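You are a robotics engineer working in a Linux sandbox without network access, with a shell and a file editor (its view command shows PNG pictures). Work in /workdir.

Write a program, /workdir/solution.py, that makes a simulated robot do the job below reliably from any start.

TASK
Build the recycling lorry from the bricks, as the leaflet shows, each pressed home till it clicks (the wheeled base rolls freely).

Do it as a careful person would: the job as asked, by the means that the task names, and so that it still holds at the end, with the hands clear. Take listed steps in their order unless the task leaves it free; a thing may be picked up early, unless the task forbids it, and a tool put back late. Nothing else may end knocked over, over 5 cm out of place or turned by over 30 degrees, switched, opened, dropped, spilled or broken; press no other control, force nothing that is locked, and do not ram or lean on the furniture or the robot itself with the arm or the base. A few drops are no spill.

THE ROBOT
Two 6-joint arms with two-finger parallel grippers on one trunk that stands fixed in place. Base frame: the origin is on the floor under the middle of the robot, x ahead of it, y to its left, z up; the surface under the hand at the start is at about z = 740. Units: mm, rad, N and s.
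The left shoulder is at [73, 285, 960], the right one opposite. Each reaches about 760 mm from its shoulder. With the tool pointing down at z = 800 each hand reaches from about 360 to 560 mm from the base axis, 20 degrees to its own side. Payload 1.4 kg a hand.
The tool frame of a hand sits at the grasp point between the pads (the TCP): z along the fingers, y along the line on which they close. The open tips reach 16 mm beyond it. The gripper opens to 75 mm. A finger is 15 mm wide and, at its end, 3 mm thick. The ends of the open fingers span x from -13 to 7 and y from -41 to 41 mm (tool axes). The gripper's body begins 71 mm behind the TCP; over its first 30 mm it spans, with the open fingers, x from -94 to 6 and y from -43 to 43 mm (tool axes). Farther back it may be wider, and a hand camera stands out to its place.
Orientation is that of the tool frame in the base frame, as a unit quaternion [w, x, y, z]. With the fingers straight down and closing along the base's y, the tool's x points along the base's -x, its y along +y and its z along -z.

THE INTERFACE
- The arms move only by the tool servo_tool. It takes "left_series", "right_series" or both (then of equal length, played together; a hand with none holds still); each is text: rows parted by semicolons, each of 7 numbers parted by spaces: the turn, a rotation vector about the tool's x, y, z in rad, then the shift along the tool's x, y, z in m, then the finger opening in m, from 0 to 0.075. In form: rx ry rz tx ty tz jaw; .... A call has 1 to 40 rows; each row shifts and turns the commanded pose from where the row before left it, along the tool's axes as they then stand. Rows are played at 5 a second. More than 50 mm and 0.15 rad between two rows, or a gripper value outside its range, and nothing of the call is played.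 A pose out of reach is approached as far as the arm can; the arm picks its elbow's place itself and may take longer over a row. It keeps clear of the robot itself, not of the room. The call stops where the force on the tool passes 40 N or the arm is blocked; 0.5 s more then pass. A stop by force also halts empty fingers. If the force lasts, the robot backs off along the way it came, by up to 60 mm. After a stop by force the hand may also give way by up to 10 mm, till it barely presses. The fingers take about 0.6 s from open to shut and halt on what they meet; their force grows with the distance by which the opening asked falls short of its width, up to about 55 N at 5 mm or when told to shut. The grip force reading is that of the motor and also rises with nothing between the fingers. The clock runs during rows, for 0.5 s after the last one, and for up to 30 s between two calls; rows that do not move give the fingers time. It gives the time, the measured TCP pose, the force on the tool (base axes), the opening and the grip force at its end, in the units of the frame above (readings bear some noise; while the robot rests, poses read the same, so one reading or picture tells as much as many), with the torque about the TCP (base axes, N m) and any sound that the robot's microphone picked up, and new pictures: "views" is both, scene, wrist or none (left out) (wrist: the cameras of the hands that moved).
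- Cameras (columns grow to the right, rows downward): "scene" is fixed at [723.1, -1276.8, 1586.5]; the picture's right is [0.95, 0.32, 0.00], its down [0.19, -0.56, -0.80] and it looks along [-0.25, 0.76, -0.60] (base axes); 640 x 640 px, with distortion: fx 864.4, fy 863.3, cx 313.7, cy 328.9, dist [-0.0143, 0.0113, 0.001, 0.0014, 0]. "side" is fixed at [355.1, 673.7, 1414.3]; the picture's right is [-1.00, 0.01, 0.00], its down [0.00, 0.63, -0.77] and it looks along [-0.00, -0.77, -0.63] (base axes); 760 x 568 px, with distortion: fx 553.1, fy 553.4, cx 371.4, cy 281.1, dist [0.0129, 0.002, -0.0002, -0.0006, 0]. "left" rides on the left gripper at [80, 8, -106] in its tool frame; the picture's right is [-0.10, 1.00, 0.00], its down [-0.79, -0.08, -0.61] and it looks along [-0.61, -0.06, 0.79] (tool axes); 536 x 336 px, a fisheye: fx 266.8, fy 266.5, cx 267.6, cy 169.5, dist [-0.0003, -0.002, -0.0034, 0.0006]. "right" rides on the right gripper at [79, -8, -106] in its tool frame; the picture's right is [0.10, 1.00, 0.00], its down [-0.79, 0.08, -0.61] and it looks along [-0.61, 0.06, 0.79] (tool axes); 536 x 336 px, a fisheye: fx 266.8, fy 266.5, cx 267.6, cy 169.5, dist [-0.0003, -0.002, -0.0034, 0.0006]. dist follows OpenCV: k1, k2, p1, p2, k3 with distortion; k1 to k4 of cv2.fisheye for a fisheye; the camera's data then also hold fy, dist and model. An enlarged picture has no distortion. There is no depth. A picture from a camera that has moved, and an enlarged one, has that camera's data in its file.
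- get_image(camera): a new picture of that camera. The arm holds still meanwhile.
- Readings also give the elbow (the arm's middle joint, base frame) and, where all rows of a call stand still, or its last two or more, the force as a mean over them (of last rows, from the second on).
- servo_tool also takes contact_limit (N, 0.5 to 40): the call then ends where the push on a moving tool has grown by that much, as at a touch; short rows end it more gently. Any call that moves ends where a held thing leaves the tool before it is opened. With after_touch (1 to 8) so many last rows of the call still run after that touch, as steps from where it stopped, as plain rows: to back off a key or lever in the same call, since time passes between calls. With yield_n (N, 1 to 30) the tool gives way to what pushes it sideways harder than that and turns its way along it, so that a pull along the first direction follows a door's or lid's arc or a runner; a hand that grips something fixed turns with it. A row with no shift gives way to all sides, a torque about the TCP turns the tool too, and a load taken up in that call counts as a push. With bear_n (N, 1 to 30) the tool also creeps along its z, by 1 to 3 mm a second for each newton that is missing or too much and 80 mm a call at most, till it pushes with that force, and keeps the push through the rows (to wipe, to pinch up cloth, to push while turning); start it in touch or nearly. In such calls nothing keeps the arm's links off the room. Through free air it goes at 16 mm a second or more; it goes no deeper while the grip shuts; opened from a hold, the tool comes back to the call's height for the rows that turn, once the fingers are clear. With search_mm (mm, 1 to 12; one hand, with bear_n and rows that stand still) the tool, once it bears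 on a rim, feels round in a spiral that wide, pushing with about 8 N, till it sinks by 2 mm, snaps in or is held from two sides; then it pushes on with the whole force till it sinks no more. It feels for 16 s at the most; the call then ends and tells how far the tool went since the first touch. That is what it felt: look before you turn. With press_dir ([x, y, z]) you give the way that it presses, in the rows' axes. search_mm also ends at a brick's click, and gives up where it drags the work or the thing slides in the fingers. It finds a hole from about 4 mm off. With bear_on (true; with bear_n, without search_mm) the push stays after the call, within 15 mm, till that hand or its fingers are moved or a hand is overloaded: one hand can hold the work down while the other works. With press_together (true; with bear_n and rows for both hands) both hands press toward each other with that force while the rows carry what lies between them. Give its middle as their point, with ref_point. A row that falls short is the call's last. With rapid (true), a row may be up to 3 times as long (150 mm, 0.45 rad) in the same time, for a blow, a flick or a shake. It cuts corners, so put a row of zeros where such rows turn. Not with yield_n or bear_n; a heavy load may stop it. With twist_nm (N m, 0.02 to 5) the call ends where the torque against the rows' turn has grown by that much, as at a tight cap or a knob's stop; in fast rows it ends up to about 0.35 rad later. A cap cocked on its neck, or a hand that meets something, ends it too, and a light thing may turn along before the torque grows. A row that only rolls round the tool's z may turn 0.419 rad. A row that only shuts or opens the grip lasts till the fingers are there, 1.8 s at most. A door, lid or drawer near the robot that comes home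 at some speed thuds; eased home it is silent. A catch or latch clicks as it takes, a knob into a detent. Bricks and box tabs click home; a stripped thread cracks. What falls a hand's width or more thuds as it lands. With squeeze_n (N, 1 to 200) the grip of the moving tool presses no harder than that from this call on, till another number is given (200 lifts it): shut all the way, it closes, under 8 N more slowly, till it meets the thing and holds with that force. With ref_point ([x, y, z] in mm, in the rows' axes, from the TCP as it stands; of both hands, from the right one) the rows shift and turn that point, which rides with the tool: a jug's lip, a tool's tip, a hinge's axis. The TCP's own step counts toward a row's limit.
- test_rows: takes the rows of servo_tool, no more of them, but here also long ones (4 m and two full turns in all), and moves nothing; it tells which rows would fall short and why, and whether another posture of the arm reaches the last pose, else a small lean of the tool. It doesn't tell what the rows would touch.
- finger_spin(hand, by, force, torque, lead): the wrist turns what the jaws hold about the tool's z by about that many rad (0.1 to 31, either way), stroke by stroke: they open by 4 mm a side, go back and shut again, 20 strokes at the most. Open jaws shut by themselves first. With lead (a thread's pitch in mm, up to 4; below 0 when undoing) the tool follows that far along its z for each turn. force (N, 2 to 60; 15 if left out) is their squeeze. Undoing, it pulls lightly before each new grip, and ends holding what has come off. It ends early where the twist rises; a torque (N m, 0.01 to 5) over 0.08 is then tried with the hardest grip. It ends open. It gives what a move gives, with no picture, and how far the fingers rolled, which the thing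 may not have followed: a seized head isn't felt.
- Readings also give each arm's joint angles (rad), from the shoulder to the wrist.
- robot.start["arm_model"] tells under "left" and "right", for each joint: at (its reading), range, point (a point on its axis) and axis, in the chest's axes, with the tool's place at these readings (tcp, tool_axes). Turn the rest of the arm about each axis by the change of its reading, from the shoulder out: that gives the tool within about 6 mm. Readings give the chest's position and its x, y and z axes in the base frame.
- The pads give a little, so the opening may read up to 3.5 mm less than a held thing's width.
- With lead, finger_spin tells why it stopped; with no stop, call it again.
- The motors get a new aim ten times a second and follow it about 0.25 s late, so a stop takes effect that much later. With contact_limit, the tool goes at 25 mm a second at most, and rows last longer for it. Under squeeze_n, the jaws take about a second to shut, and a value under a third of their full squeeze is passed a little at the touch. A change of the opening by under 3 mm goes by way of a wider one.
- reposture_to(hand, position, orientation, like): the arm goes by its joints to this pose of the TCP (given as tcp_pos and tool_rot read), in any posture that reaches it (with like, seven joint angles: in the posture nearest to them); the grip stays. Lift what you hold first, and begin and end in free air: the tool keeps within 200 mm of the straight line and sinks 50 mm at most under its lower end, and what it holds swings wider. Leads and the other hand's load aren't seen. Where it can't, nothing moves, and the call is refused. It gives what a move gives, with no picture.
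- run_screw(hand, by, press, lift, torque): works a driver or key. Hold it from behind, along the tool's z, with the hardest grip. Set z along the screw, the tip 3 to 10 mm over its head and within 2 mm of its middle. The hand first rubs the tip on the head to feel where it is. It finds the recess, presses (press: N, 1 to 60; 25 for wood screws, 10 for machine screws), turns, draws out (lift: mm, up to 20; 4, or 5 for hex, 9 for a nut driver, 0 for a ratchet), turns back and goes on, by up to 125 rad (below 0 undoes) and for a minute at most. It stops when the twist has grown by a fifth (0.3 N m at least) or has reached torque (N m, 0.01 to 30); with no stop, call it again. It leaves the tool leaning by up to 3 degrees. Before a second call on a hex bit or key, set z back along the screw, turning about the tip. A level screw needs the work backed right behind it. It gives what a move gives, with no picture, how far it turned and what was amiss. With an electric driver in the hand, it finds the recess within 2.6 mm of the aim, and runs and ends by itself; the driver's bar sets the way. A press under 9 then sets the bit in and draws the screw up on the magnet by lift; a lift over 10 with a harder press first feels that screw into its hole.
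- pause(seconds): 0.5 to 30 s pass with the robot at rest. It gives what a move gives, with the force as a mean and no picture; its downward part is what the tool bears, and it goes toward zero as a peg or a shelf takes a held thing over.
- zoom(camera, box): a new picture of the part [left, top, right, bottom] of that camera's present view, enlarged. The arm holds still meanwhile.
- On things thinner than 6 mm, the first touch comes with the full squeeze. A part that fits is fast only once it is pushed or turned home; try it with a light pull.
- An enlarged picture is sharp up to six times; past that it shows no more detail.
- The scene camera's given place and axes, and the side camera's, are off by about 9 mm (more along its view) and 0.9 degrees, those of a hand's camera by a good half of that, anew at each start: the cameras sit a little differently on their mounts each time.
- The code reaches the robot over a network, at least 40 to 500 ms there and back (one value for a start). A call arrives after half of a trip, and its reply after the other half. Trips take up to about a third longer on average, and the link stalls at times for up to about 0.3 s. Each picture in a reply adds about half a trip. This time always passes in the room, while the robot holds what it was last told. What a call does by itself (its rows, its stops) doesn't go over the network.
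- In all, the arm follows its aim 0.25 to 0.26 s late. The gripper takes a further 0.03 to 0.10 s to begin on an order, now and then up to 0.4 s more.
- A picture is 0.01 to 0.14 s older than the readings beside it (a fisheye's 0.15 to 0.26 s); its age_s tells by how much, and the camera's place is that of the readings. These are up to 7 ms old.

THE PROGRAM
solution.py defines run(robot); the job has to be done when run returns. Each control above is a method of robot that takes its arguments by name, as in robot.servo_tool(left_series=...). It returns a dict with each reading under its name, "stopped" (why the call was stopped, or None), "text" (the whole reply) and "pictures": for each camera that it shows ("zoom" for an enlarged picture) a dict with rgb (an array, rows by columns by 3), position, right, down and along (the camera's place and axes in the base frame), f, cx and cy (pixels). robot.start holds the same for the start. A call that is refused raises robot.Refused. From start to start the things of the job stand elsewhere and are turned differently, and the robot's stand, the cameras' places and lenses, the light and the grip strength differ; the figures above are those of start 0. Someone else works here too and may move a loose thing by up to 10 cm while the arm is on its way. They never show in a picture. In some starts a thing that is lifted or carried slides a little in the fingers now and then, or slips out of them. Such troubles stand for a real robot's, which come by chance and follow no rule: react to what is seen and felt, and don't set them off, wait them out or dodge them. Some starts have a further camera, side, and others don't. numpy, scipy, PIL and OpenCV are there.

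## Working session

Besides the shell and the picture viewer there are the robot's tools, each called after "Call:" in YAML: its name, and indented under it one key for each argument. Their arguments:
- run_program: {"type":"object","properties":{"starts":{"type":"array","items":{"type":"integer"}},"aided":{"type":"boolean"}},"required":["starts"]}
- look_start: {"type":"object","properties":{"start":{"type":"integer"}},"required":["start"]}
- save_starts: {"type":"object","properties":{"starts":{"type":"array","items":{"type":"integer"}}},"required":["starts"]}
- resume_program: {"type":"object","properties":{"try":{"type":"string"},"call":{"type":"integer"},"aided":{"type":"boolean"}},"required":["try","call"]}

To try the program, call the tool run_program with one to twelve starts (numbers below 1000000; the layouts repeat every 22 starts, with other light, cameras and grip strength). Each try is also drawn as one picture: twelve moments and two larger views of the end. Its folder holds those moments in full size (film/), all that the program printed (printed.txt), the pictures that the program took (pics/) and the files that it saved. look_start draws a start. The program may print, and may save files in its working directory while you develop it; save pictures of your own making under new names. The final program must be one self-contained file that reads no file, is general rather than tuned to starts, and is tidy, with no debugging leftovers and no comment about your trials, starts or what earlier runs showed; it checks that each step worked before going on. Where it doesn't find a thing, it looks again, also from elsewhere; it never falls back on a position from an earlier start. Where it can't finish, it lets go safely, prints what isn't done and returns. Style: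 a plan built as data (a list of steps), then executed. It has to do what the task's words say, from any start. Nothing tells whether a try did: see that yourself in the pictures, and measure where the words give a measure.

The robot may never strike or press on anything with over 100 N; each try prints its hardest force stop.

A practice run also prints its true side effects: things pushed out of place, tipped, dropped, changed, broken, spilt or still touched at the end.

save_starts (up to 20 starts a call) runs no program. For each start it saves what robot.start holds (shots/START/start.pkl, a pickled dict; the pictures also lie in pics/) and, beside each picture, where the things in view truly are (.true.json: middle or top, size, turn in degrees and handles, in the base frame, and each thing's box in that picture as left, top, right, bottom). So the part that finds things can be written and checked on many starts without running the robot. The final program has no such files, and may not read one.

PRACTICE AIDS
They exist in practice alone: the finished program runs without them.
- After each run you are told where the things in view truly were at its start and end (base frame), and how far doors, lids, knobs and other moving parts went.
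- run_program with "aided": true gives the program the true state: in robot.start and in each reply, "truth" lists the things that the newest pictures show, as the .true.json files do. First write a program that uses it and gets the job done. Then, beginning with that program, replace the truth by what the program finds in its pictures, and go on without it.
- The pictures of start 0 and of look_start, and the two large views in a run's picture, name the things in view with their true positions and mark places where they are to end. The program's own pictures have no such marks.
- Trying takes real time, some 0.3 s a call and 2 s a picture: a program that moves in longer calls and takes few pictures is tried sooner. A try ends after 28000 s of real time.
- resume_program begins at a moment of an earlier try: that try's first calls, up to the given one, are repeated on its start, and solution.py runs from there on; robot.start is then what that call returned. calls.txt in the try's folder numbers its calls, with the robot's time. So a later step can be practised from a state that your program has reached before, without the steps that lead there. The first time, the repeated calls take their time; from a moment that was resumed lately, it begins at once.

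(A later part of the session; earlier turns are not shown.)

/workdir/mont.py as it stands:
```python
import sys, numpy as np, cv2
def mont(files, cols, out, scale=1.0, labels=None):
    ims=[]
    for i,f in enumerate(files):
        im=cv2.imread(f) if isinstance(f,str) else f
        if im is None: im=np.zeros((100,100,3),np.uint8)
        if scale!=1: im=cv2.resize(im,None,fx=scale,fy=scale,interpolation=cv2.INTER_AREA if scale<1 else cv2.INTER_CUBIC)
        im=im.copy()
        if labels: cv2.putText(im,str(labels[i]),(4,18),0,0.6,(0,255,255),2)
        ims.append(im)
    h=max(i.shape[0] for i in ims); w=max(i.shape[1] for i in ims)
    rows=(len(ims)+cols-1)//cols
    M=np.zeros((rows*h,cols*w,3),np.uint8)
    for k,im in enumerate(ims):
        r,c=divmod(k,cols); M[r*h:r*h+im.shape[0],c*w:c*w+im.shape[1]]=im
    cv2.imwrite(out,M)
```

```bash
cd /workdir
cat > lg.sh <<'EOF'
#!/bin/bash
# lg.sh RUN [from] [to] [grep -v pattern]: log lines between two picture numbers
awk -v a=${2:-0} -v b=${3:-9999} '{ if (match($0,/^\[[0-9]+\]/)) n=substr($0,2,RLENGTH-2)+0; if (n>=a && n<=b) print }' runs/$1/log.txt | grep -v "study\|thing \|lacking\|look from\|^  File\|^    \|${4:-zzzz}" | sed 's/  */ /g; s/\[ /[/g; s/ \]/]/g' | cut -c1-${W:-170}
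EOF
chmod +x lg.sh; for s in 0 21 4 7 1 9; do echo "#### $s"; grep '=====\|TROUBLE\|end cpu\|^\[.*berth' runs/021_start$s/log.txt | sed 's/  */ /g' | cut -c1-140 | awk '{k=$0; sub(/^\[[0-9]+\]/,"",k); if(k!=p) print; p=k}' | head -24; done
```

```text
#### 0
[0] berth [ 418.5 -300. 749. ] yaw 90.0 up [0. 0.] base [ 437.9 -276.3 749.1] yaw 71.9 up [0. 0.]
[5] ===== green brick 48.0 32.0 [345.9 93.4 749. ] yaw 154.0 up [ 0. -0.] cpu 40 wall 275
[28] ===== red brick 16.0 32.0 [338.5 -87.7 749. ] yaw 169.0 up [ 0. -0.] cpu 44 wall 704
[38] ===== yellow brick -16.0 32.0 [ 283.2 -304.3 749.1] yaw 146.2 up [0. 0.] cpu 46 wall 860
[48] ===== blue brick -48.0 32.0 [503.1 26.2 749. ] yaw 144.1 up [-0. -0.] cpu 48 wall 982
[49] TROUBLE Trouble('the grip has to be planned anew')
[95] ===== white brick 80.0 32.0 [497.6 -97.9 749. ] yaw 104.8 up [-0. 0.] cpu 63 wall 2087
[107] ===== black brick -80.0 32.0 [278. 176.6 748.9] yaw 143.8 up [ 0. -0.] cpu 65 wall 2241
[122] ===== green brick 48.0 51.2 [454.2 103. 749. ] yaw 103.4 up [0. 0.] cpu 69 wall 2450
[123] TROUBLE Trouble('the grip has to be planned anew')
[126] TROUBLE Missing('the green brick is not where it was')
[127] TROUBLE Trouble('the grip has to be planned anew')
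[132] TROUBLE Trouble('the fingers did not get down beside the part')
[133] TROUBLE Trouble('the grip has to be planned anew')
[138] TROUBLE Missing('the green brick is not where it was')
[139] end cpu 120 wall 2742
#### 21
[0] berth [ 452.5 -315. 749. ] yaw 82.0 up [0. 0.] base [ 482.8 -296. 749. ] yaw 74.7 up [0. 0.]
[6] ===== green brick 48.0 32.0 [485.6 172.9 749. ] yaw 109.1 up [-0. -0.] cpu 51 wall 381
[24] ===== red brick 16.0 32.0 [ 256.7 -505.8 749. ] yaw 136.7 up [-0.3 -0.1] cpu 54 wall 609
[33] ===== yellow brick -16.0 32.0 [ 406.3 -528.5 749. ] yaw 161.1 up [-0. 0.] cpu 56 wall 724
[51] ===== blue brick -48.0 32.0 [ 295.2 -173.7 749. ] yaw 75.1 up [ 0. -0.] cpu 60 wall 1095
[74] ===== white brick 80.0 32.0 [518.6 5. 749. ] yaw 119.9 up [-0. -0.] cpu 65 wall 1534
[88] ===== black brick -80.0 32.0 [ 418.3 -136.1 749. ] yaw 105.1 up [ 0. -0.] cpu 70 wall 1750
[97] ===== green brick 48.0 51.2 [364.9 184.7 749. ] yaw -3.0 up [0. 0.] cpu 72 wall 1872
[111] ===== red brick 16.0 51.2 [ 198.5 -212.4 741.4] yaw 1.8 up [ 0.3 -0.1] cpu 78 wall 2053
[126] ===== yellow brick -16.0 51.2 [311.3 300.4 738.8] yaw 43.9 up [-0. -0.] cpu 91 wall 2285
[133] TROUBLE Trouble('the grip has to be planned anew')
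[144] ===== blue brick -48.0 51.2 [452.5 82. 749. ] yaw 111.3 up [ 0. -0.] cpu 97 wall 2545
[157] ===== light blue brick 80.0 51.2 [221. 121.2 746.3] yaw 105.8 up [-12.7 -0.2] cpu 101 wall 2687
[157] end cpu 135 wall 2792
#### 4
[0] berth [ 437. -196.7 749. ] yaw 94.5 up [0. 0.] base [ 437. -196.7 749. ] yaw 94.5 up [-0. 0.]
[1] ===== green brick 48.0 32.0 [512. -36.9 749. ] yaw 97.7 up [ 0. -0.] cpu 33 wall 205
[18] TROUBLE Trouble('the right arm stopped: stopped in row 1 (right hand): the arm was blocked; the commanded pose is now the measured one'
[19] TROUBLE Missing('the green brick is not where it was')
[19] end cpu 89 wall 740
#### 7
[0] berth [ 477.5 -150. 749. ] yaw 98.0 up [0. 0.] base [ 564.9 -114.5 749. ] yaw 15.6 up [ 0. -0.]
[14] TROUBLE Trouble('the right arm stopped: stopped in row 16 (right hand): the held thing left the tool; the commanded pose is now the mea
[14] ===== green brick 48.0 32.0 [ 370.9 -203.8 744.7] yaw 94.7 up [-10.3 -0.3] cpu 48 wall 458
[26] ===== red brick 16.0 32.0 [ 489.5 -366. 749. ] yaw 90.0 up [0. 0.] cpu 50 wall 619
[35] ===== yellow brick -16.0 32.0 [453.5 12. 749. ] yaw 30.0 up [0. 0.] cpu 52 wall 718
[43] ===== blue brick -48.0 32.0 [446.9 226.8 749. ] yaw 167.8 up [ 0. -0.] cpu 53 wall 840
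[54] ===== white brick 80.0 32.0 [423. 382.5 740.1] yaw 56.1 up [-0.2 -0.2] cpu 57 wall 1020
[66] ===== black brick -80.0 32.0 [663.2 253.9 749. ] yaw 31.8 up [-0. -0.] cpu 60 wall 1181
[87] TROUBLE Trouble('the lorry is not where it was')
[88] TROUBLE Missing('the black brick is not where it was')
[93] TROUBLE Trouble('the fingers did not get down beside the part')
[117] TROUBLE Missing('the black brick is not where it was')
[122] TROUBLE Trouble('the fingers did not get down beside the part')
[122] end cpu 97 wall 2041
#### 1
[0] berth [ 465.5 -240. 749. ] yaw 98.0 up [0. 0.] base [ 379.6 -263. 746.4] yaw 80.0 up [-5.5 0.7]
[8] ===== green brick 48.0 32.0 [369.2 -77.7 746.9] yaw 71.1 up [-12.5 -0.1] cpu 49 wall 368
[19] ===== red brick 16.0 32.0 [441.5 12. 749. ] yaw 90.0 up [0. 0.] cpu 51 wall 514
[29] ===== yellow brick -16.0 32.0 [ 624.2 -376.6 748.9] yaw 37.8 up [-0. -0.] cpu 52 wall 609
[30] TROUBLE Trouble('the grip has to be planned anew')
[41] TROUBLE Trouble('the right arm stopped: stopped in row 1 (right hand): the arm was blocked; the commanded pose is now the measured one'
[42] TROUBLE Missing('the yellow brick is not where it was')
[42] end cpu 151 wall 1232
#### 9
[0] berth [ 465.5 -255. 749. ] yaw 90.0 up [0. 0.] base [ 575.5 -220.5 749. ] yaw 91.7 up [-0. -0.]
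[14] ===== green brick 48.0 32.0 [466.2 87.3 749. ] yaw 107.6 up [ 0. -0.] cpu 39 wall 421
[27] ===== red brick 16.0 32.0 [477.5 -6. 749. ] yaw -150.0 up [0. 0.] cpu 43 wall 581
[36] ===== yellow brick -16.0 32.0 [ 459.5 -474. 749. ] yaw 0.0 up [0. 0.] cpu 44 wall 659
[44] ===== blue brick -48.0 32.0 [391.7 -18.2 749. ] yaw 47.6 up [-0.1 -0. ] cpu 46 wall 764
[53] ===== white brick 80.0 32.0 [374.3 207.9 744.2] yaw 131.2 up [-10.7 11.8] cpu 48 wall 882
[54] TROUBLE Trouble('the grip has to be planned anew')
[67] ===== black brick -80.0 32.0 [423.7 -75.3 749. ] yaw 94.8 up [ 0. -0.] cpu 54 wall 1089
[68] TROUBLE Trouble('the grip has to be planned anew')
[89] ===== green brick 48.0 51.2 [603.5 204.9 748.4] yaw 0.3 up [-0.1 17.9] cpu 61 wall 1618
[90] TROUBLE Missing('the green brick is not where it was')
[92] TROUBLE Trouble('the grip has to be planned anew')
[97] TROUBLE Trouble('the fingers did not get down beside the part')
[127] end cpu 145 wall 2135
```

```bash
cd /workdir; cat runs/021_start*/log.txt | grep 'peck\|pressed' | sed 's/  */ /g; s/\[ /[/g; s/ \]/]/g; s/ F .*//' | cut -c1-130 | head -120
```

```text
[11] peck 0 [-1.61 0.11 4.69] [-0.4 -0.5 -1.2] level [-1.48 0.12] rolled 1.1 drift [0. 0. 0.] [0. 0. 0.]
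[12] peck 1 [-0.18 -0.39 4.1] [0.5 0.3 0.3] level [-0.59 -0.43] rolled 0.3 drift [-0.52 0.04 0.] [-0.2 -0.2 -0.4]
[13] pressed [0.29 -0.15 0.51] [0.5 -1.1 0.1]
[14] peck 2 [0.27 -0.17 0.5] [0.4 -0.9 -0.1] level [-0.68 -0.24] rolled 1.1 drift [-0.52 0.04 0.] [-0.2 -0.2 -0.4]
[15] pressed [0.17 -0.21 0.58] [0.3 -1. -0.1]
[16] peck 3 [0.3 -0.13 0.49] [0.5 -1. -0.] level [-0.68 -0.2] rolled -0.8 drift [-0.52 0.04 0.] [-0.2 -0.2 -0.4]
[17] pressed [0.28 -0.19 0.46] [0.5 -1. -0.1]
[18] peck 4 [0.04 -0.31 0.66] [-0. -0.7 -0.5] level [-0.91 -0.41] rolled 3.6 drift [-0.52 0.04 0.] [-0.2 -0.2 -0.4]
[19] pressed [0.24 -0.16 0.44] [0.4 -1. -0.1]
[20] peck 5 [0.11 -0.27 0.57] [0.1 -0.9 -0.4] level [-0.83 -0.36] rolled 3.6 drift [-0.52 0.04 0.] [-0.2 -0.2 -0.4]
[21] pressed [0.31 -0.09 0.35] [0.3 -1.1 -0.1]
[22] peck 6 [0.09 -0.3 0.57] [-0.1 -0.9 -0.5] level [-0.85 -0.4] rolled 5.0 drift [-0.52 0.04 0.] [-0.2 -0.2 -0.4]
[23] pressed [0.09 -0.28 0.55] [-0. -1. -0.4]
[24] peck 7 [0.08 -0.24 0.55] [0. -0.8 -0.4] level [-0.85 -0.31] rolled 5.0 drift [-0.52 0.04 0.] [-0.2 -0.2 -0.4]
[25] pressed [0.43 -0.07 0.35] [0.6 -1.1 0.2]
[26] peck 8 [0.36 -0.08 0.3] [0.1 -0.6 0.1] level [-0.6 -0.19] rolled 2.4 drift [-0.52 0.04 0.] [-0.2 -0.2 -0.4]
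[27] pressed CLICK [0.4 -0.06 0.16] [0.2 -1.1 0.2]
[35] peck 0 [-0.46 1.12 4.98] [0.6 0.3 0.3] level [-0.08 1.16] rolled 0.7 drift [-0.52 0.04 0.] [-0.2 -0.2 -0.4]
[36] peck 1 [-0.26 -0.32 3.82] [-0.3 0.2 -0.3] level [-0.91 -0.39] rolled 0.2 drift [-0.55 0.45 0.] [0.1 -0.1 -0.3]
[37] pressed CLICK [0.93 0.05 -0.19] [0.4 -1.4 0.1]
[45] peck 0 [-2. 1.72 4.38] [-0.1 -0. 0.3] level [-2.16 1.71] rolled 2.2 drift [-0.55 0.45 0.] [0.1 -0.1 -0.3]
[46] peck 1 [-0.11 -0.02 3.78] [-0.3 0.1 0.2] level [-0.8 -0.07] rolled 0.8 drift [-0.54 1.05 0.] [0. -0.1 -0.2]
[47] pressed CLICK [0.91 0.09 -0.55] [-0.2 -1.1 0.2]
[61] peck 0 [0.18 0.01 3.31] [0.4 0.1 0.1] level [-0.72 -0.1] rolled 1.1 drift [-0.54 1.05 0.] [0. -0.1 -0.2]
[62] pressed [0.67 0.07 0.17] [0.7 -2. 0.]
[63] peck 1 [3.07 0.03 -1.39] [0.7 -2.1 0.4] level [2.12 -0.07] rolled 2.4 drift [-0.54 1.05 0.] [0. -0.1 -0.2]
[64] pressed [0.68 0.16 0.05] [1. -1.6 0.4]
[65] peck 2 [0.6 0.14 0.03] [1. -1.2 0.3] level [-0.34 0.04] rolled 4.7 drift [-0.54 1.05 0.] [0. -0.1 -0.2]
[66] pressed [0.78 0.12 0.2] [0.7 -2.2 0.3]
[67] peck 3 [3.11 0.54 -1.48] [0.9 -1.3 0.2] level [2.17 0.44] rolled 1.8 drift [-0.54 1.05 0.] [0. -0.1 -0.2]
[68] pressed [2.96 0.53 -1.39] [0.8 -1.6 0.]
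[69] peck 4 [0.61 0.09 0.21] [0.8 -1.5 0.3] level [-0.33 -0.02] rolled 3.5 drift [-0.54 1.05 0.] [0. -0.1 -0.2]
[70] pressed [0.72 0.18 0.16] [1.1 -1.6 0.5]
[71] peck 5 [0.64 0.2 -0.01] [1.2 -1.1 0.6] level [-0.31 0.11] rolled 3.0 drift [-0.54 1.05 0.] [0. -0.1 -0.2]
[72] pressed [0.72 0.09 0.08] [0.7 -1.6 0.2]
[73] peck 6 [3.56 0.06 -1.78] [1. -1.8 0.7] level [2.62 -0.06] rolled 2.2 drift [-0.54 1.05 0.] [0. -0.1 -0.2]
[74] pressed [3.59 0.11 -1.82] [1.2 -1.8 0.8]
[75] peck 7 [3.41 0.64 -1.54] [1.1 -1.7 0.3] level [2.46 0.56] rolled 1.3 drift [-0.54 1.05 0.] [0. -0.1 -0.2]
[76] pressed [3.48 0.67 -1.85] [0.9 -1.7 0.3]
[77] peck 8 [0.63 0.14 -0.01] [0.8 -1.1 0.3] level [-0.32 0.05] rolled 2.1 drift [-0.54 1.05 0.] [0. -0.1 -0.2]
[78] pressed [0.74 0.17 -0.03] [0.7 -1.6 0.5]
[79] peck 9 [0.63 0.17 -0.13] [0.8 -1. 0.5] level [-0.32 0.08] rolled 3.3 drift [-0.54 1.05 0.] [0. -0.1 -0.2]
[80] pressed [0.71 0.12 -0.26] [0.5 -1. 0.3]
[81] peck 10 [0.61 0.1 -0.27] [0.5 -0.7 0.2] level [-0.35 -0.] rolled 2.8 drift [-0.54 1.05 0.] [0. -0.1 -0.2]
[82] pressed [0.66 0.12 -0.28] [0.6 -0.8 0.2]
[83] peck 11 [0.66 0.15 -0.24] [0.7 -0.8 0.3] level [-0.3 0.05] rolled 2.5 drift [-0.54 1.05 0.] [0. -0.1 -0.2]
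[84] pressed [0.64 0.1 -0.39] [0.4 -0.6 0.2]
[85] peck 12 [0.73 0.23 -0.19] [0.9 -1.1 0.6] level [-0.25 0.12] rolled 0.9 drift [-0.54 1.05 0.] [0. -0.1 -0.2]
[86] pressed [0.68 0.11 -0.4] [0.5 -0.7 0.2]
[87] peck 13 [0.67 0.13 -0.39] [0.5 -0.7 0.2] level [-0.29 0.03] rolled 1.8 drift [-0.54 1.05 0.] [0. -0.1 -0.2]
[88] pressed [0.66 0.15 -0.42] [0.5 -0.6 0.3]
[89] peck 14 [0.71 0.15 -0.21] [0.5 -1.1 0.3] level [-0.25 0.04] rolled 2.5 drift [-0.54 1.05 0.] [0. -0.1 -0.2]
[90] pressed [0.7 0.13 -0.3] [0.5 -0.9 0.3]
[91] peck 15 [0.66 0.09 -0.33] [0.4 -0.7 0.1] level [-0.3 -0.01] rolled 1.9 drift [-0.54 1.05 0.] [0. -0.1 -0.2]
[92] pressed [0.79 0.18 -0.3] [0.6 -1. 0.3]
[93] peck 16 [0.78 0.16 -0.29] [0.6 -1. 0.3] level [-0.18 0.05] rolled 2.4 drift [-0.54 1.05 0.] [0. -0.1 -0.2]
[94] pressed CLICK [0.74 0.18 -0.39] [0.6 -0.9 0.4]
[101] peck 0 [3.67 0.64 4.59] [0.2 -0.3 0.5] level [3.7 0.64] rolled 1.0 drift [-0.54 1.05 0.] [0. -0.1 -0.2]
[102] peck 1 [5.35 -0.5 4.31] [0.3 0.1 0.7] level [5.14 -0.52] rolled -3.1 drift [0.16 1.27 0.] [0.1 -0.2 -0.]
[103] peck 2 [2.04 0.04 4.37] [-0.2 0. -0.2] level [1.88 0.03] rolled -1.5 drift [0.86 1.09 0.] [0.2 -0.1 0.2]
[104] peck 3 [1.29 -0.76 4.43] [-0. -0. -0.1] level [1.18 -0.77] rolled -0.4 drift [0.98 1.1 0.] [0.1 -0.1 0.1]
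[105] peck 4 [0.01 -0.03 3.64] [0.2 -0.1 0.1] level [-0.82 -0.09] rolled -0.3 drift [1.39 0.83 0.] [0.1 -0.1 0.1]
[106] pressed CLICK [-0.01 -0.05 0.32] [-0.1 -0.5 -0.1]
[114] peck 0 [-2.99 0.58 3.8] [-0.3 0.4 -0.9] level [-3.9 0.51] rolled 0.9 drift [1.39 0.83 0.] [0.1 -0.1 0.1]
[115] pressed [-3.3 0.63 3.91] [0.1 0.6 -0.3]
[116] peck 1 [-2.5 -1.71 5.] [0.1 0.5 0.5] level [-1.96 -1.66] rolled 1.6 drift [0.69 1.01 0.] [-0. 0. -0.2]
[117] peck 2 [-0.65 -1.21 4.4] [-0.6 0.1 -1.] level [-0.83 -1.23] rolled 1.0 drift [0.56 0.43 0.] [0. 0.2 -0.]
[118] peck 3 [-2. 0.31 4.51] [0.4 0. 0.9] level [-2.05 0.31] rolled 0.7 drift [0.27 0. 0.] [-0.2 0.2 -0.4]
[119] peck 4 [-1.9 -0.18 4.01] [-0.1 -0.3 -0.4] level [-2.57 -0.24] rolled 2.2 drift [-0.43 0.11 0.] [-0. 0.2 -0.1]
[120] peck 5 [-1.87 -0.08 3.93] [0.4 0.3 -0.2] level [-2.64 -0.15] rolled 1.0 drift [-0.56 0.03 0.] [-0.1 0.1 -0.2]
[121] pressed CLICK [0.3 0.28 -0.05] [0.6 0.6 0.6]
[14] peck 0 [0.76 1.24 4.61] [-0. -0.1 -0.2] level [0.81 1.24] rolled -0.4 drift [0. 0. 0.] [0. 0. 0.]
[15] peck 1 [-0.51 1.62 4.81] [-0.1 0. -0.4] level [-0.28 1.63] rolled 0.9 drift [0.28 0.43 0.] [-0. -0. -0.1]
[16] peck 2 [1.12 0.08 4.57] [0. 0. 0.5] level [1.14 0.08] rolled -0.2 drift [0.19 1.01 0.] [-0. -0. -0.2]
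[17] peck 3 [-0.04 -0.03 3.68] [0.2 0. 0.1] level [-0.81 -0.09] rolled 0.4 drift [0.59 1.03 0.] [-0. -0. -0.]
[18] pressed CLICK [0.16 -0.2 0.34] [-0.3 -0.7 -0.4]
[25] peck 0 [-2.9 -0.57 4.6] [0.3 0.1 -0.1] level [-2.85 -0.57] rolled 1.7 drift [0.59 1.03 0.] [-0. -0. -0.]
[26] peck 1 [-1.26 0.03 4.45] [-0.5 0.2 -0.3] level [-1.35 0.03] rolled 0.4 drift [0.18 0.83 0.] [0.1 0. -0.1]
[27] peck 2 [-0.18 -0.23 3.77] [-0.2 0.1 0.1] level [-0.88 -0.29] rolled 0.2 drift [-0.29 0.84 0.] [-0.1 0.1 -0.2]
[28] pressed CLICK [0.66 0.04 -0.29] [0.3 -1.1 0.3]
[38] peck 0 [-2.98 -0.71 4.64] [-0. -0.3 0.3] level [-2.84 -0.7] rolled 1.2 drift [-0.29 0.84 0.] [-0.1 0.1 -0.2]
[39] peck 1 [-1.81 -0.03 3.83] [-0.3 0.1 -0.1] level [-2.82 -0.08] rolled -0.3 drift [-0.88 0.6 0.] [-0.1 -0. -0.1]
[40] pressed [-1.66 -0.06 0.43] [-0.3 0.1 0.]
[41] peck 2 [-1.62 -0.03 0.47] [-0. 0.2 0.1] level [-3.05 -0.08] rolled 1.1 drift [-0.88 0.6 0.] [-0.1 -0. -0.1]
[17] peck 0 [-0.33 1.4 4.68] [0. -0.3 -0.5] level [-0.21 1.41] rolled -0.5 drift [0. 0. 0.] [0. 0. 0.]
[18] peck 1 [-1.05 0.35 4.83] [0.1 -0. 0.1] level [-0.8 0.39] rolled 1.0 drift [-0.07 0.49 0.] [0. -0.1 -0.2]
[19] pressed [-1.12 0.22 4.56] [0.1 -0.9 0.4]
[20] peck 2 [-1.72 -0.18 4.94] [0.2 -0.3 -0.2] level [-1.37 -0.13] rolled 1.5 drift [-0.35 0.63 0.] [0. -0.1 -0.1]
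[21] peck 3 [0.67 1.53 4.94] [0. -0. 0.3] level [1.01 1.58] rolled -0.0 drift [-0.83 0.58 0.] [0.1 -0.2 -0.2]
[22] peck 4 [-0.03 -0.31 4.01] [0.2 0.2 0.2] level [-0.5 -0.39] rolled 0.0 drift [-0.48 1.14 0.] [0.1 -0.2 -0.1]
[23] pressed CLICK [0.17 -0.19 0.25] [0.1 -0.8 -0.1]
[30] peck 0 [-0.19 1.11 4.64] [0.4 -0.1 0.] level [-0.14 1.12] rolled 1.3 drift [-0.48 1.14 0.] [0.1 -0.2 -0.1]
[31] peck 1 [0.08 -0.22 3.32] [-0. -0.2 -0.1] level [-0.61 -0.34] rolled 1.2 drift [-0.08 1.53 0.] [0.2 -0.2 -0.1]
[32] pressed CLICK [0.57 -0.02 -0.12] [0.1 -1. -0.1]
[39] peck 0 [0.07 -0.1 3.3] [0.2 0.2 -0.1] level [-0.73 -0.23] rolled 0.0 drift [-0.08 1.53 0.] [0.2 -0.2 -0.1]
[40] pressed [0.33 -0.1 0.11] [0.1 -0.8 -0.3]
[41] peck 1 [0.27 -0.11 0.22] [-0. -0.3 -0.2] level [-0.54 -0.21] rolled 0.8 drift [-0.08 1.53 0.] [0.2 -0.2 -0.1]
[42] pressed [0.24 -0.15 0.29] [0.2 -0.7 -0.2]
[43] peck 2 [0.38 -0.08 0.12] [0.2 -0.6 -0.2] level [-0.44 -0.18] rolled 0.4 drift [-0.08 1.53 0.] [0.2 -0.2 -0.1]
[44] pressed [0.39 -0.1 0.13] [0.2 -0.8 -0.2]
[45] peck 3 [0.31 -0.09 0.18] [0.1 -0.5 -0.3] level [-0.51 -0.2] rolled 0.7 drift [-0.08 1.53 0.] [0.2 -0.2 -0.1]
[46] pressed [0.38 -0.12 0.07] [0.1 -0.8 -0.3]
[47] peck 4 [0.32 -0.11 0.15] [-0.1 -0.1 -0.3] level [-0.51 -0.22] rolled -0.8 drift [-0.08 1.53 0.] [0.2 -0.2 -0.1]
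[48] pressed [0.37 -0.1 0.04] [0. -0.8 -0.3]
[49] peck 5 [0.34 -0.1 0.1] [-0.1 -0.4 -0.3] level [-0.47 -0.21] rolled 0.3 drift [-0.08 1.53 0.] [0.2 -0.2 -0.1]
[50] pressed CLICK [1.75 0.04 -0.4] [0.2 -0.3 -0.1]
[57] peck 0 [-1.65 -0.33 4.36] [0.1 0.1 -0.3] level [-1.82 -0.36] rolled 1.4 drift [-0.08 1.53 0.] [0.2 -0.2 -0.1]
[58] peck 1 [0.19 -0.07 3.15] [0.2 0.3 -0.1] level [-0.68 -0.21] rolled -0.5 drift [-0.23 1.4 0.] [0.2 -0.2 -0.2]
[59] pressed [0.36 -0.06 -0.01] [0. -0.7 -0.3]
[60] peck 2 [0.34 -0.07 0.02] [-0. -0.7 -0.3] level [-0.55 -0.19] rolled 0.5 drift [-0.23 1.4 0.] [0.2 -0.2 -0.2]
[61] pressed [0.4 -0.02 0.03] [0.2 -0.8 -0.2]
[62] peck 3 [0.36 -0.08 0.17] [-0.1 -0.6 -0.5] level [-0.53 -0.2] rolled 0.3 drift [-0.23 1.4 0.] [0.2 -0.2 -0.2]
[63] pressed [0.39 -0.04 0.03] [0.2 -0.8 -0.4]
[64] peck 4 [0.33 -0.03 0.09] [0.2 -0.7 -0.3] level [-0.57 -0.16] rolled -0.0 drift [-0.23 1.4 0.] [0.2 -0.2 -0.2]
[65] pressed [0.42 -0.04 0.1] [0.2 -0.9 -0.3]
[66] peck 5 [0.43 -0.03 0.1] [0.1 -0.8 -0.4] level [-0.47 -0.16] rolled 0.6 drift [-0.23 1.4 0.] [0.2 -0.2 -0.2]
[67] pressed [0.44 -0.01 -0.07] [-0. -0.9 -0.3]
[68] peck 6 [0.35 -0.04 -0.04] [-0. -0.7 -0.3] level [-0.54 -0.16] rolled 0.2 drift [-0.23 1.4 0.] [0.2 -0.2 -0.2]
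[69] pressed [0.43 -0.02 -0.02] [0.1 -0.8 -0.3]
[70] peck 7 [0.38 -0.02 0.01] [0.1 -0.7 -0.3] level [-0.52 -0.14] rolled -0.1 drift [-0.23 1.4 0.] [0.2 -0.2 -0.2]
```

```bash
cd /workdir; W=200 ./lg.sh 021_start0 10 16; echo; W=200 ./lg.sh 021_start0 26 28; echo; W=200 ./lg.sh 021_start21 39 43;  W=200 ./lg.sh 021_start21 49 51; cat runs/021_start*/log.txt | grep ' press ' | awk '{print $3, ($NF=="CLICK")}' | sort | uniq -c
```

```text
[10] cmp 0.76 0.76 held [0.01 0.11 -0.04] [0.2 0.1 0.2] lorry [-0.63 0.2 0.71] [-0.1 0.2 0.1]
[11] cmp 0.75 0.82 held [-0.24 -0.32 0.44] [-0.9 -0.4 -0.7] lorry [1.13 -0.47 -0.72] [-0.2 0.1 -0.]
[11] peck 0 [-1.61 0.11 4.69] [-0.4 -0.5 -1.2] level [-1.48 0.12] rolled 1.1 drift [0. 0. 0.] [0. 0. 0.] F [1.7 0. 5.6]
[12] cmp 0.74 0.82 held [0.01 0.07 -0.] [0.2 0.1 0.1] lorry [0.32 0.59 -0.7] [0. 0.1 0.]
[12] peck 1 [-0.18 -0.39 4.1] [0.5 0.3 0.3] level [-0.59 -0.43] rolled 0.3 drift [-0.52 0.04 0.] [-0.2 -0.2 -0.4] F [-0.9 0.2 3.8]
[12] press 35 [0.4 1. 28.4] 
[12] press 42 [-2.6 0.4 33.9] 
[12] press 47 [-0.7 0.3 36.2] 
[13] cmp 0.75 0.81 held [0.37 0.12 -0.08] [0.2 -0.3 0.4] lorry [-0.11 -0.12 3.52] [0.1 1. 0.5]
[13] pressed [0.29 -0.15 0.51] [0.5 -1.1 0.1]
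[14] cmp 0.75 0.82 held [-0.01 -0.05 0.02] [-0.1 0. -0.2] lorry [1.48 2.41 0.41] [0.2 0.7 0.3]
[14] peck 2 [0.27 -0.17 0.5] [0.4 -0.9 -0.1] level [-0.68 -0.24] rolled 1.1 drift [-0.52 0.04 0.] [-0.2 -0.2 -0.4] F [1. -0.1 2.7]
[14] press 35 [-0.4 -0.2 28.9] 
[14] press 42 [0.6 0.6 36.] 
[15] cmp 0.76 0.82 held [-0.12 -0.05 0.13] [-0.1 -0. 0.] lorry [-0.02 -0.01 0.04] [-0. 0.1 0.]
[15] pressed [0.17 -0.21 0.58] [0.3 -1. -0.1]
[16] cmp 0.76 0.83 held [0.15 0.11 -0.12] [0.2 -0. 0.2] lorry [-0.34 2.17 0.41] [0.4 0.9 0.4]
[16] peck 3 [0.3 -0.13 0.49] [0.5 -1. -0.] level [-0.68 -0.2] rolled -0.8 drift [-0.52 0.04 0.] [-0.2 -0.2 -0.4] F [-0.5 0.2 2.3]
[16] press 35 [-3.9 -0.2 27.9] 
[16] press 42 [-0.7 -0.1 34.8] 
[16] robot: ['stops so far: 1, the hardest at 40 N', 'stopped in row 2 (right hand): the force on the tool passed its limit at 40 N (the readings are from after the stop); the commanded pose is now th
[16] robot: ['stops so far: 1, the hardest at 40 N']

[26] cmp 0.77 0.8 held [-0.05 -0.03 0.01] [-0.1 0.1 -0.1] lorry [2.35 0.23 -1.58] [-0. -0.1 0.3]
[26] peck 8 [0.36 -0.08 0.3] [0.1 -0.6 0.1] level [-0.6 -0.19] rolled 2.4 drift [-0.52 0.04 0.] [-0.2 -0.2 -0.4] F [-0.9 0.7 9.2]
[26] robot: ['heard: click', 'stops so far: 3, the hardest at 43 N']
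[26] press 35 [-3.5 0.7 36.2] CLICK
[26] robot: ['stops so far: 3, the hardest at 43 N']
[27] cmp 0.76 0.82 held [0.03 0.06 -0.01] [0.2 -0. 0.1] lorry [-0. 0.04 -2.86] [0.1 0.4 0.]
[27] pressed CLICK [0.4 -0.06 0.16] [0.2 -1.1 0.2]
[27] robot: ['stops so far: 3, the hardest at 43 N']
[27] back [-32.75 -4.18 -1.87] [-0.2 -0.2 -4.5] got [0.08 7.49 -1.3] [1.2 0. 0.6] [-3.4 -1.4 4.9]
[27] robot: ['stops so far: 3, the hardest at 43 N']
[27] robot: ['stops so far: 3, the hardest at 43 N']
[27] slots [0. -202. -222. -275. -262.] 357
[28] sight 0.8 [-1.22 0.94 -1.12] [0.6 -0.4 -0.1]
[28] ===== red brick 16.0 32.0 [338.5 -87.7 749.] yaw 169.0 up [0. -0.] cpu 44 wall 704
[28] direct 0.0
[28] robot: ['stops so far: 3, the hardest at 43 N']
[28] robot: ['stops so far: 3, the hardest at 43 N']
[28] trim [6.82 -1.92 9.63] [0.2 1.1 -0.2]
[28] robot: ['stops so far: 3, the hardest at 43 N']
[28] trim [3.65 -1.47 2.31] [0.1 0.5 0.]

[39] cmp 0.84 0.82 held [-0.07 -0.01 -0.07] [-0.1 -0. 0.1] lorry [2.04 0.29 -0.35] [-0.1 0.1 0.1]
[39] peck 0 [0.07 -0.1 3.3] [0.2 0.2 -0.1] level [-0.73 -0.23] rolled 0.0 drift [-0.08 1.53 0.] [0.2 -0.2 -0.1] F [0.2 -0.9 4.7]
[39] robot: ['stops so far: 1, the hardest at 41 N']
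[39] press 35 [0.5 -1.1 30.] 
[39] robot: ['stops so far: 1, the hardest at 41 N']
[39] press 42 [0. -0.4 35.2] 
[39] robot: ['stops so far: 1, the hardest at 41 N']
[40] cmp 0.84 0.83 held [-0.25 0.03 -0.06] [0.1 0.3 -0.] lorry [0.01 0.03 3.13] [0. -0.7 0.1]
[40] pressed [0.33 -0.1 0.11] [0.1 -0.8 -0.3]
[40] robot: ['stops so far: 1, the hardest at 41 N']
[41] cmp 0.84 0.83 held [0.01 -0.02 0.02] [-0. -0. 0.] lorry [1.27 -1.35 0.48] [-0.5 0. 0.2]
[41] peck 1 [0.27 -0.11 0.22] [-0. -0.3 -0.2] level [-0.54 -0.21] rolled 0.8 drift [-0.08 1.53 0.] [0.2 -0.2 -0.1] F [-0.4 -0.6 1.6]
[41] robot: ['stops so far: 1, the hardest at 41 N']
[41] press 35 [-3. 0.5 29.5] 
[41] robot: ['stops so far: 1, the hardest at 41 N']
[41] press 42 [-1.1 0.1 36.7] 
[41] robot: ['stops so far: 1, the hardest at 41 N']
[42] cmp 0.84 0.83 held [-0.05 -0.01 -0.03] [-0.1 0. 0.1] lorry [-0.08 -0.06 -0.09] [0.1 -0.4 0.1]
[42] pressed [0.24 -0.15 0.29] [0.2 -0.7 -0.2]
[42] robot: ['stops so far: 1, the hardest at 41 N']
[43] cmp 0.85 0.83 held [-0. -0.02 -0.02] [-0.1 -0. 0.] lorry [1.51 -1.74 0.32] [-0.3 -0.2 0.3]
[43] peck 2 [0.38 -0.08 0.12] [0.2 -0.6 -0.2] level [-0.44 -0.18] rolled 0.4 drift [-0.08 1.53 0.] [0.2 -0.2 -0.1] F [1. -1.1 2.]
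[43] robot: ['stops so far: 1, the hardest at 41 N']
[43] press 35 [-2.3 -0.1 29.8] 
[43] robot: ['stops so far: 1, the hardest at 41 N']
[43] press 42 [-5. 0.3 37.3] 
[43] robot: ['stops so far: 1, the hardest at 41 N']
[49] cmp 0.84 0.83 held [0.05 0.01 0.05] [0.1 0. -0.] lorry [1.63 -1.11 0.51] [-0.4 -0.1 0.4]
[49] peck 5 [0.34 -0.1 0.1] [-0.1 -0.4 -0.3] level [-0.47 -0.21] rolled 0.3 drift [-0.08 1.53 0.] [0.2 -0.2 -0.1] F [0. -0.3 1.4]
[49] robot: ['stops so far: 1, the hardest at 41 N']
[49] press 35 [-1.6 0.1 31.2] 
[49] robot: ['heard: click', 'stops so far: 1, the hardest at 41 N']
[49] press 42 [-5.1 0.1 36.8] CLICK
[49] robot: ['stops so far: 1, the hardest at 41 N']
[50] cmp 0.84 0.57 held [-0.02 -0.03 -0.02] [-0.1 -0. 0.1] lorry [1.39 0.11 -2.53] [0.2 0.1 -0.1]
[50] pressed CLICK [1.75 0.04 -0.4] [0.2 -0.3 -0.1]
[50] robot: ['stops so far: 1, the hardest at 41 N']
[50] back [-12.65 -7.52 -0.89] [-0.2 -0.1 -1.9] got [1.34 -0.16 1.04] [0. -0.3 0.4] [0.3 -0.2 0.3]
[50] robot: ['stops so far: 1, the hardest at 41 N']
[50] robot: ['stops so far: 1, the hardest at 41 N']
[50] slots [0. -362. -317. -487. -443.] 627
[51] sight 0.86 [0.93 0.97 0.1] [0.3 -0. 0.]
[51] ===== blue brick -48.0 32.0 [295.2 -173.7 749.] yaw 75.1 up [0. -0.] cpu 60 wall 1095
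[51] direct 0.0
[51] robot: ['stops so far: 1, the hardest at 41 N']
     58 35 0
     17 35 1
     26 42 0
      5 42 1
      1 47 0
```

```bash
cd /workdir; python3 - <<'EOF'
from mont import *
f=[f'runs/021_start0/dbg/{k:03d}.jpg' for k in (12,13,27,61,62,63)]
mont(f,3,'v/a.png',1.0)
EOF
```

```text
(no output)
```

View /workdir/v/a.png

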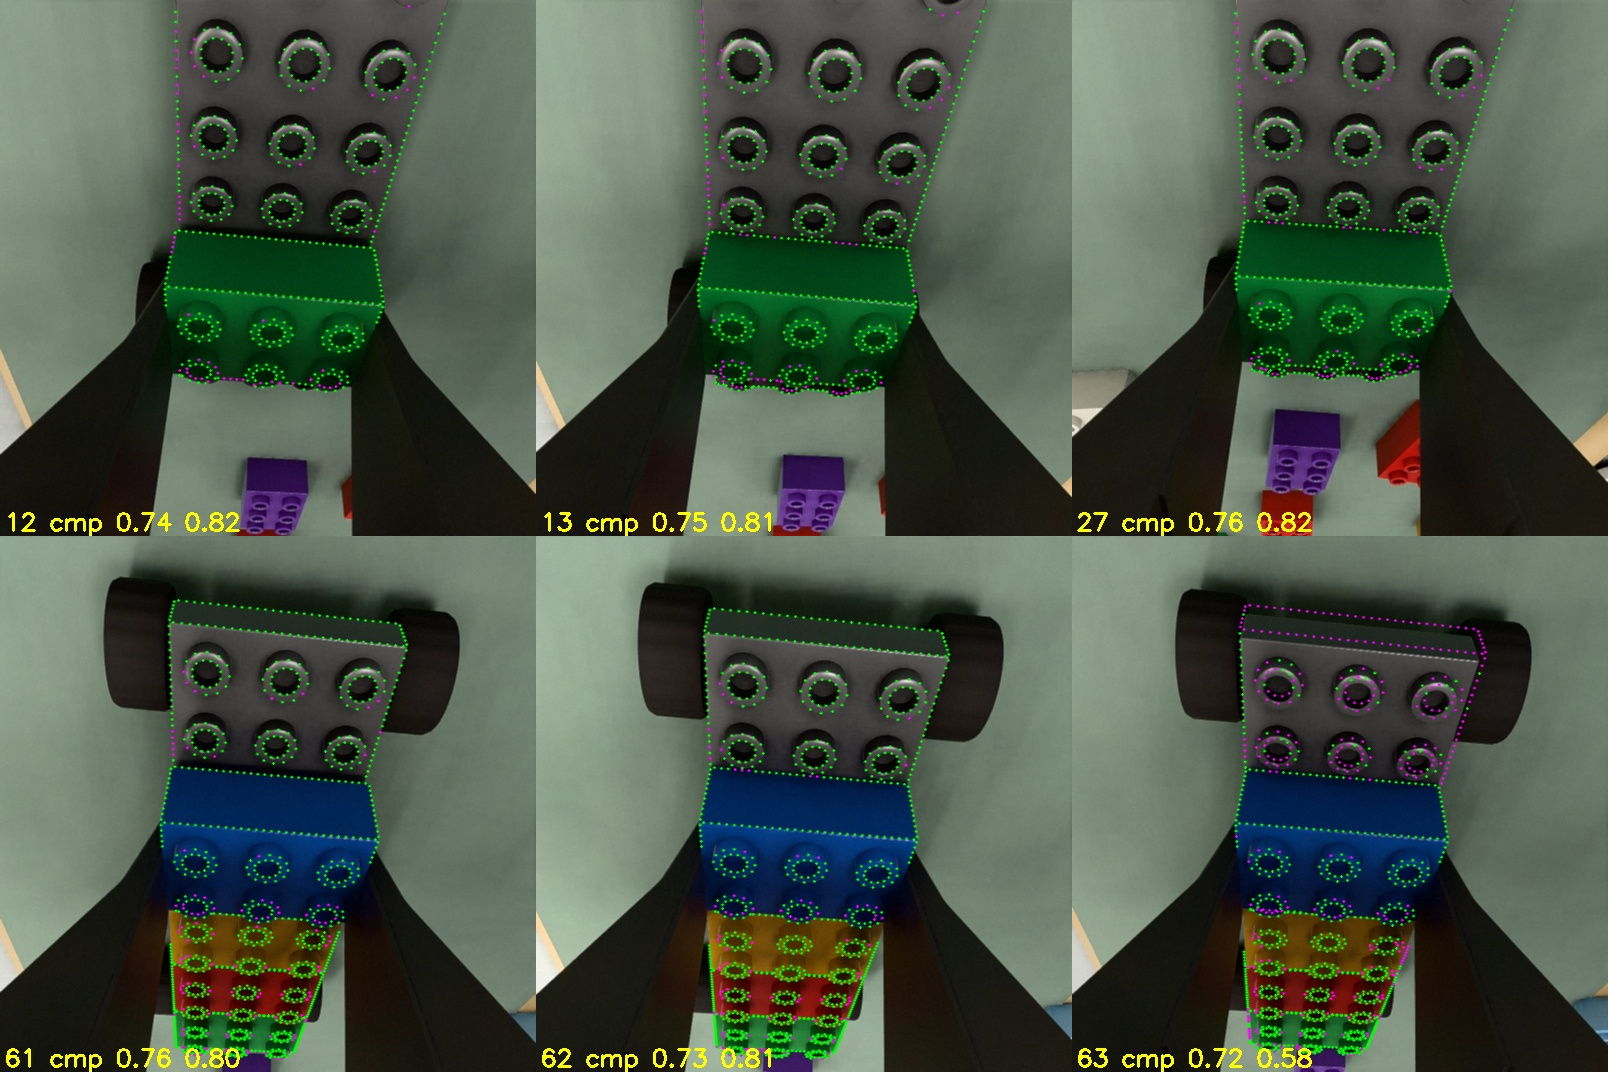

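```bash
cd /workdir; sed -i "s/|\\\\w+ joints allow)/|\\\\w+ joints allow|stops so far)/" exp/dbg.py; grep -n 'def notes' exp/dbg.py; W=330 ./lg.sh 021_start4 16 19 'stops so' | head -22; echo; W=330 ./lg.sh 021_start1 39 42 'stops so' | head -14; echo;  W=250 ./lg.sh 021_start7 11 14 'stops so'; echo; ./lg.sh 021_start21 157 160 'stops so' | head
```

```text
19:def notes(text): return [l for l in text.split('\n') if l and not re.match(r'(left_|right_|chest|clock|head pan|\w+ joints allow|stops so far)',l)]
[16] cmp 0.69 0.8 held [-0.11 0.11 0.03] [0.2 0.2 0.1] lorry [-0.3 -0.77 -0.53] [0.2 -0.1 0.2]
[16] peck 6 [-0.1 -0.03 3.62] [0.2 0.3 -0.1] level [-1.07 -0.11] rolled -0.3 drift [-0.54 2.63 0.] [0.1 0.1 0.1] F [1.9 -0.7 5.6]
[16] press 35 [-1.2 -0.1 28.7] 
[16] press 42 [2.6 0.6 35.] 
[16] robot: ['heard: click']
[17] cmp 0.65 0.81 held [-0.05 -0.3 0.23] [-0.8 -0.4 -0.7] lorry [0.06 -0.01 3.16] [0.1 0.1 -0.2]
[17] pressed [-0.2 -0.32 0.68] [-0.7 -0.2 -0.6]
[17] robot: ['heard: pop']
[18] cmp 0.68 0.8 held [0.18 0.13 -0.02] [0.3 -0.2 0.3] lorry [-0.27 0.11 0.01] [1.2 0.1 0.8]
[18] peck 7 [0. -0.19 0.72] [-0.3 -0.2 -0.3] level [-1.06 -0.27] rolled -0.3 drift [-0.54 2.63 0.] [0.1 0.1 0.1] F [1.3 -0.1 3.6]
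[18] press 35 [-1.3 -0.3 29.3] 
[18] press 42 [-2.6 0.7 37.8] 
[18] TROUBLE Trouble('the right arm stopped: stopped in row 1 (right hand): the arm was blocked; the commanded pose is now the measured one')
[18] direct 1.3
[18] trim [11.87 7.53 16.12] [-1.9 1.6 0.8]
[18] trim [1.96 2.74 3.14] [-0.6 0.4 0.1]
[19] sight 0.13 [-3.32 7.93 -2.43] [2.4 1. -7.7]
[19] TROUBLE Missing('the green brick is not where it was')
[19] Traceback (most recent call last):
<run_path>.Missing: the green brick is not where it was

During handling of the above exception, another exception occurred:

[39] cmp 0.75 0.56 held [0.06 -0.04 -0.03] [-0.1 0. -0.1] lorry [-2.12 0.19 -0.05] [0.4 0.4 0.1]
[39] peck 1 [-1.81 -0.03 3.83] [-0.3 0.1 -0.1] level [-2.82 -0.08] rolled -0.3 drift [-0.88 0.6 0.] [-0.1 -0. -0.1] F [-0.9 0.1 2.2]
[39] press 35 [-0.8 0.9 29.3] 
[39] press 42 [0.1 0.5 35.3] 
[39] robot: ['heard: click']
[40] cmp 0.75 0.55 held [0.32 0.01 -0.09] [0. -0.2 0.1] lorry [0.17 0.03 3.32] [0. -0.3 -0.1]
[40] pressed [-1.66 -0.06 0.43] [-0.3 0.1 0.]
[41] cmp 0.76 0.56 held [0.04 0.03 0.01] [0.1 -0. 0.1] lorry [-0.7 2.8 0.21] [0.8 0.3 0.2]
[41] peck 2 [-1.62 -0.03 0.47] [-0. 0.2 0.1] level [-3.05 -0.08] rolled 1.1 drift [-0.88 0.6 0.] [-0.1 -0. -0.1] F [0. 0.5 2.1]
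[41] robot: ['heard: pop']
[41] press 35 [0.8 -0.7 29.7] 
[41] robot: ['heard: click']
[41] press 42 [-1.4 -0.6 35.5] CLICK
[41] TROUBLE Trouble('the right arm stopped: stopped in row 1 (right hand): the arm was blocked; the commanded pose is now the measured one')

[11] sight 0.81 [0.6 -0.7 -0.62] [-0.1 0.2 0.2]
[11] shift with right 0.1 0.2 width 48.0 64.0 tool z [0.42 -0. -0.91]
[11] slots [0. -13. -37. -361. -355.] 475
[12] sight 0.8 [1.88 1.29 1.45] [0.6 -0.1 -0.1]
[12] slots [0. -103. -44. -342. -349.] 479
[13] sight 0.76 [0.7 0.42 -0.15] [-0.2 -0.1 0.1]
[13] at grip [-1.34 -0.9 0.6] force [0.5 -0.2 -0.4]
[14] held 0.74 [0.01 -0.36 0.] [-0. -0. -0.] opening 46.7
[14] put 0.0 [477.5 -150. 749.] yaw 98.0 up [0. 0.]
[14] ===== green brick 48.0 32.0 [370.9 -203.8 744.7] yaw 94.7 up [-10.3 -0.3] cpu 48 wall 458
[14] direct 0.0
[14] trim [0.92 1.49 0.71] [-0. 0.1 -0.1]
[14] trim [-0.11 -0.68 0.76] [0.1 -0.1 -0.1]

[157] sight 0.8 [-0.34 0.41 0.49] [-0.1 -0.1 -0.1]
[157] ===== light blue brick 80.0 51.2 [221. 121.2 746.3] yaw 105.8 up [-12.7 -0.2] cpu 101 wall 2687
[157] direct inf
[157] direct inf
[157] direct inf
[157] direct inf
[157] direct inf
[157] direct inf
[157] direct inf
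[157] direct inf
```

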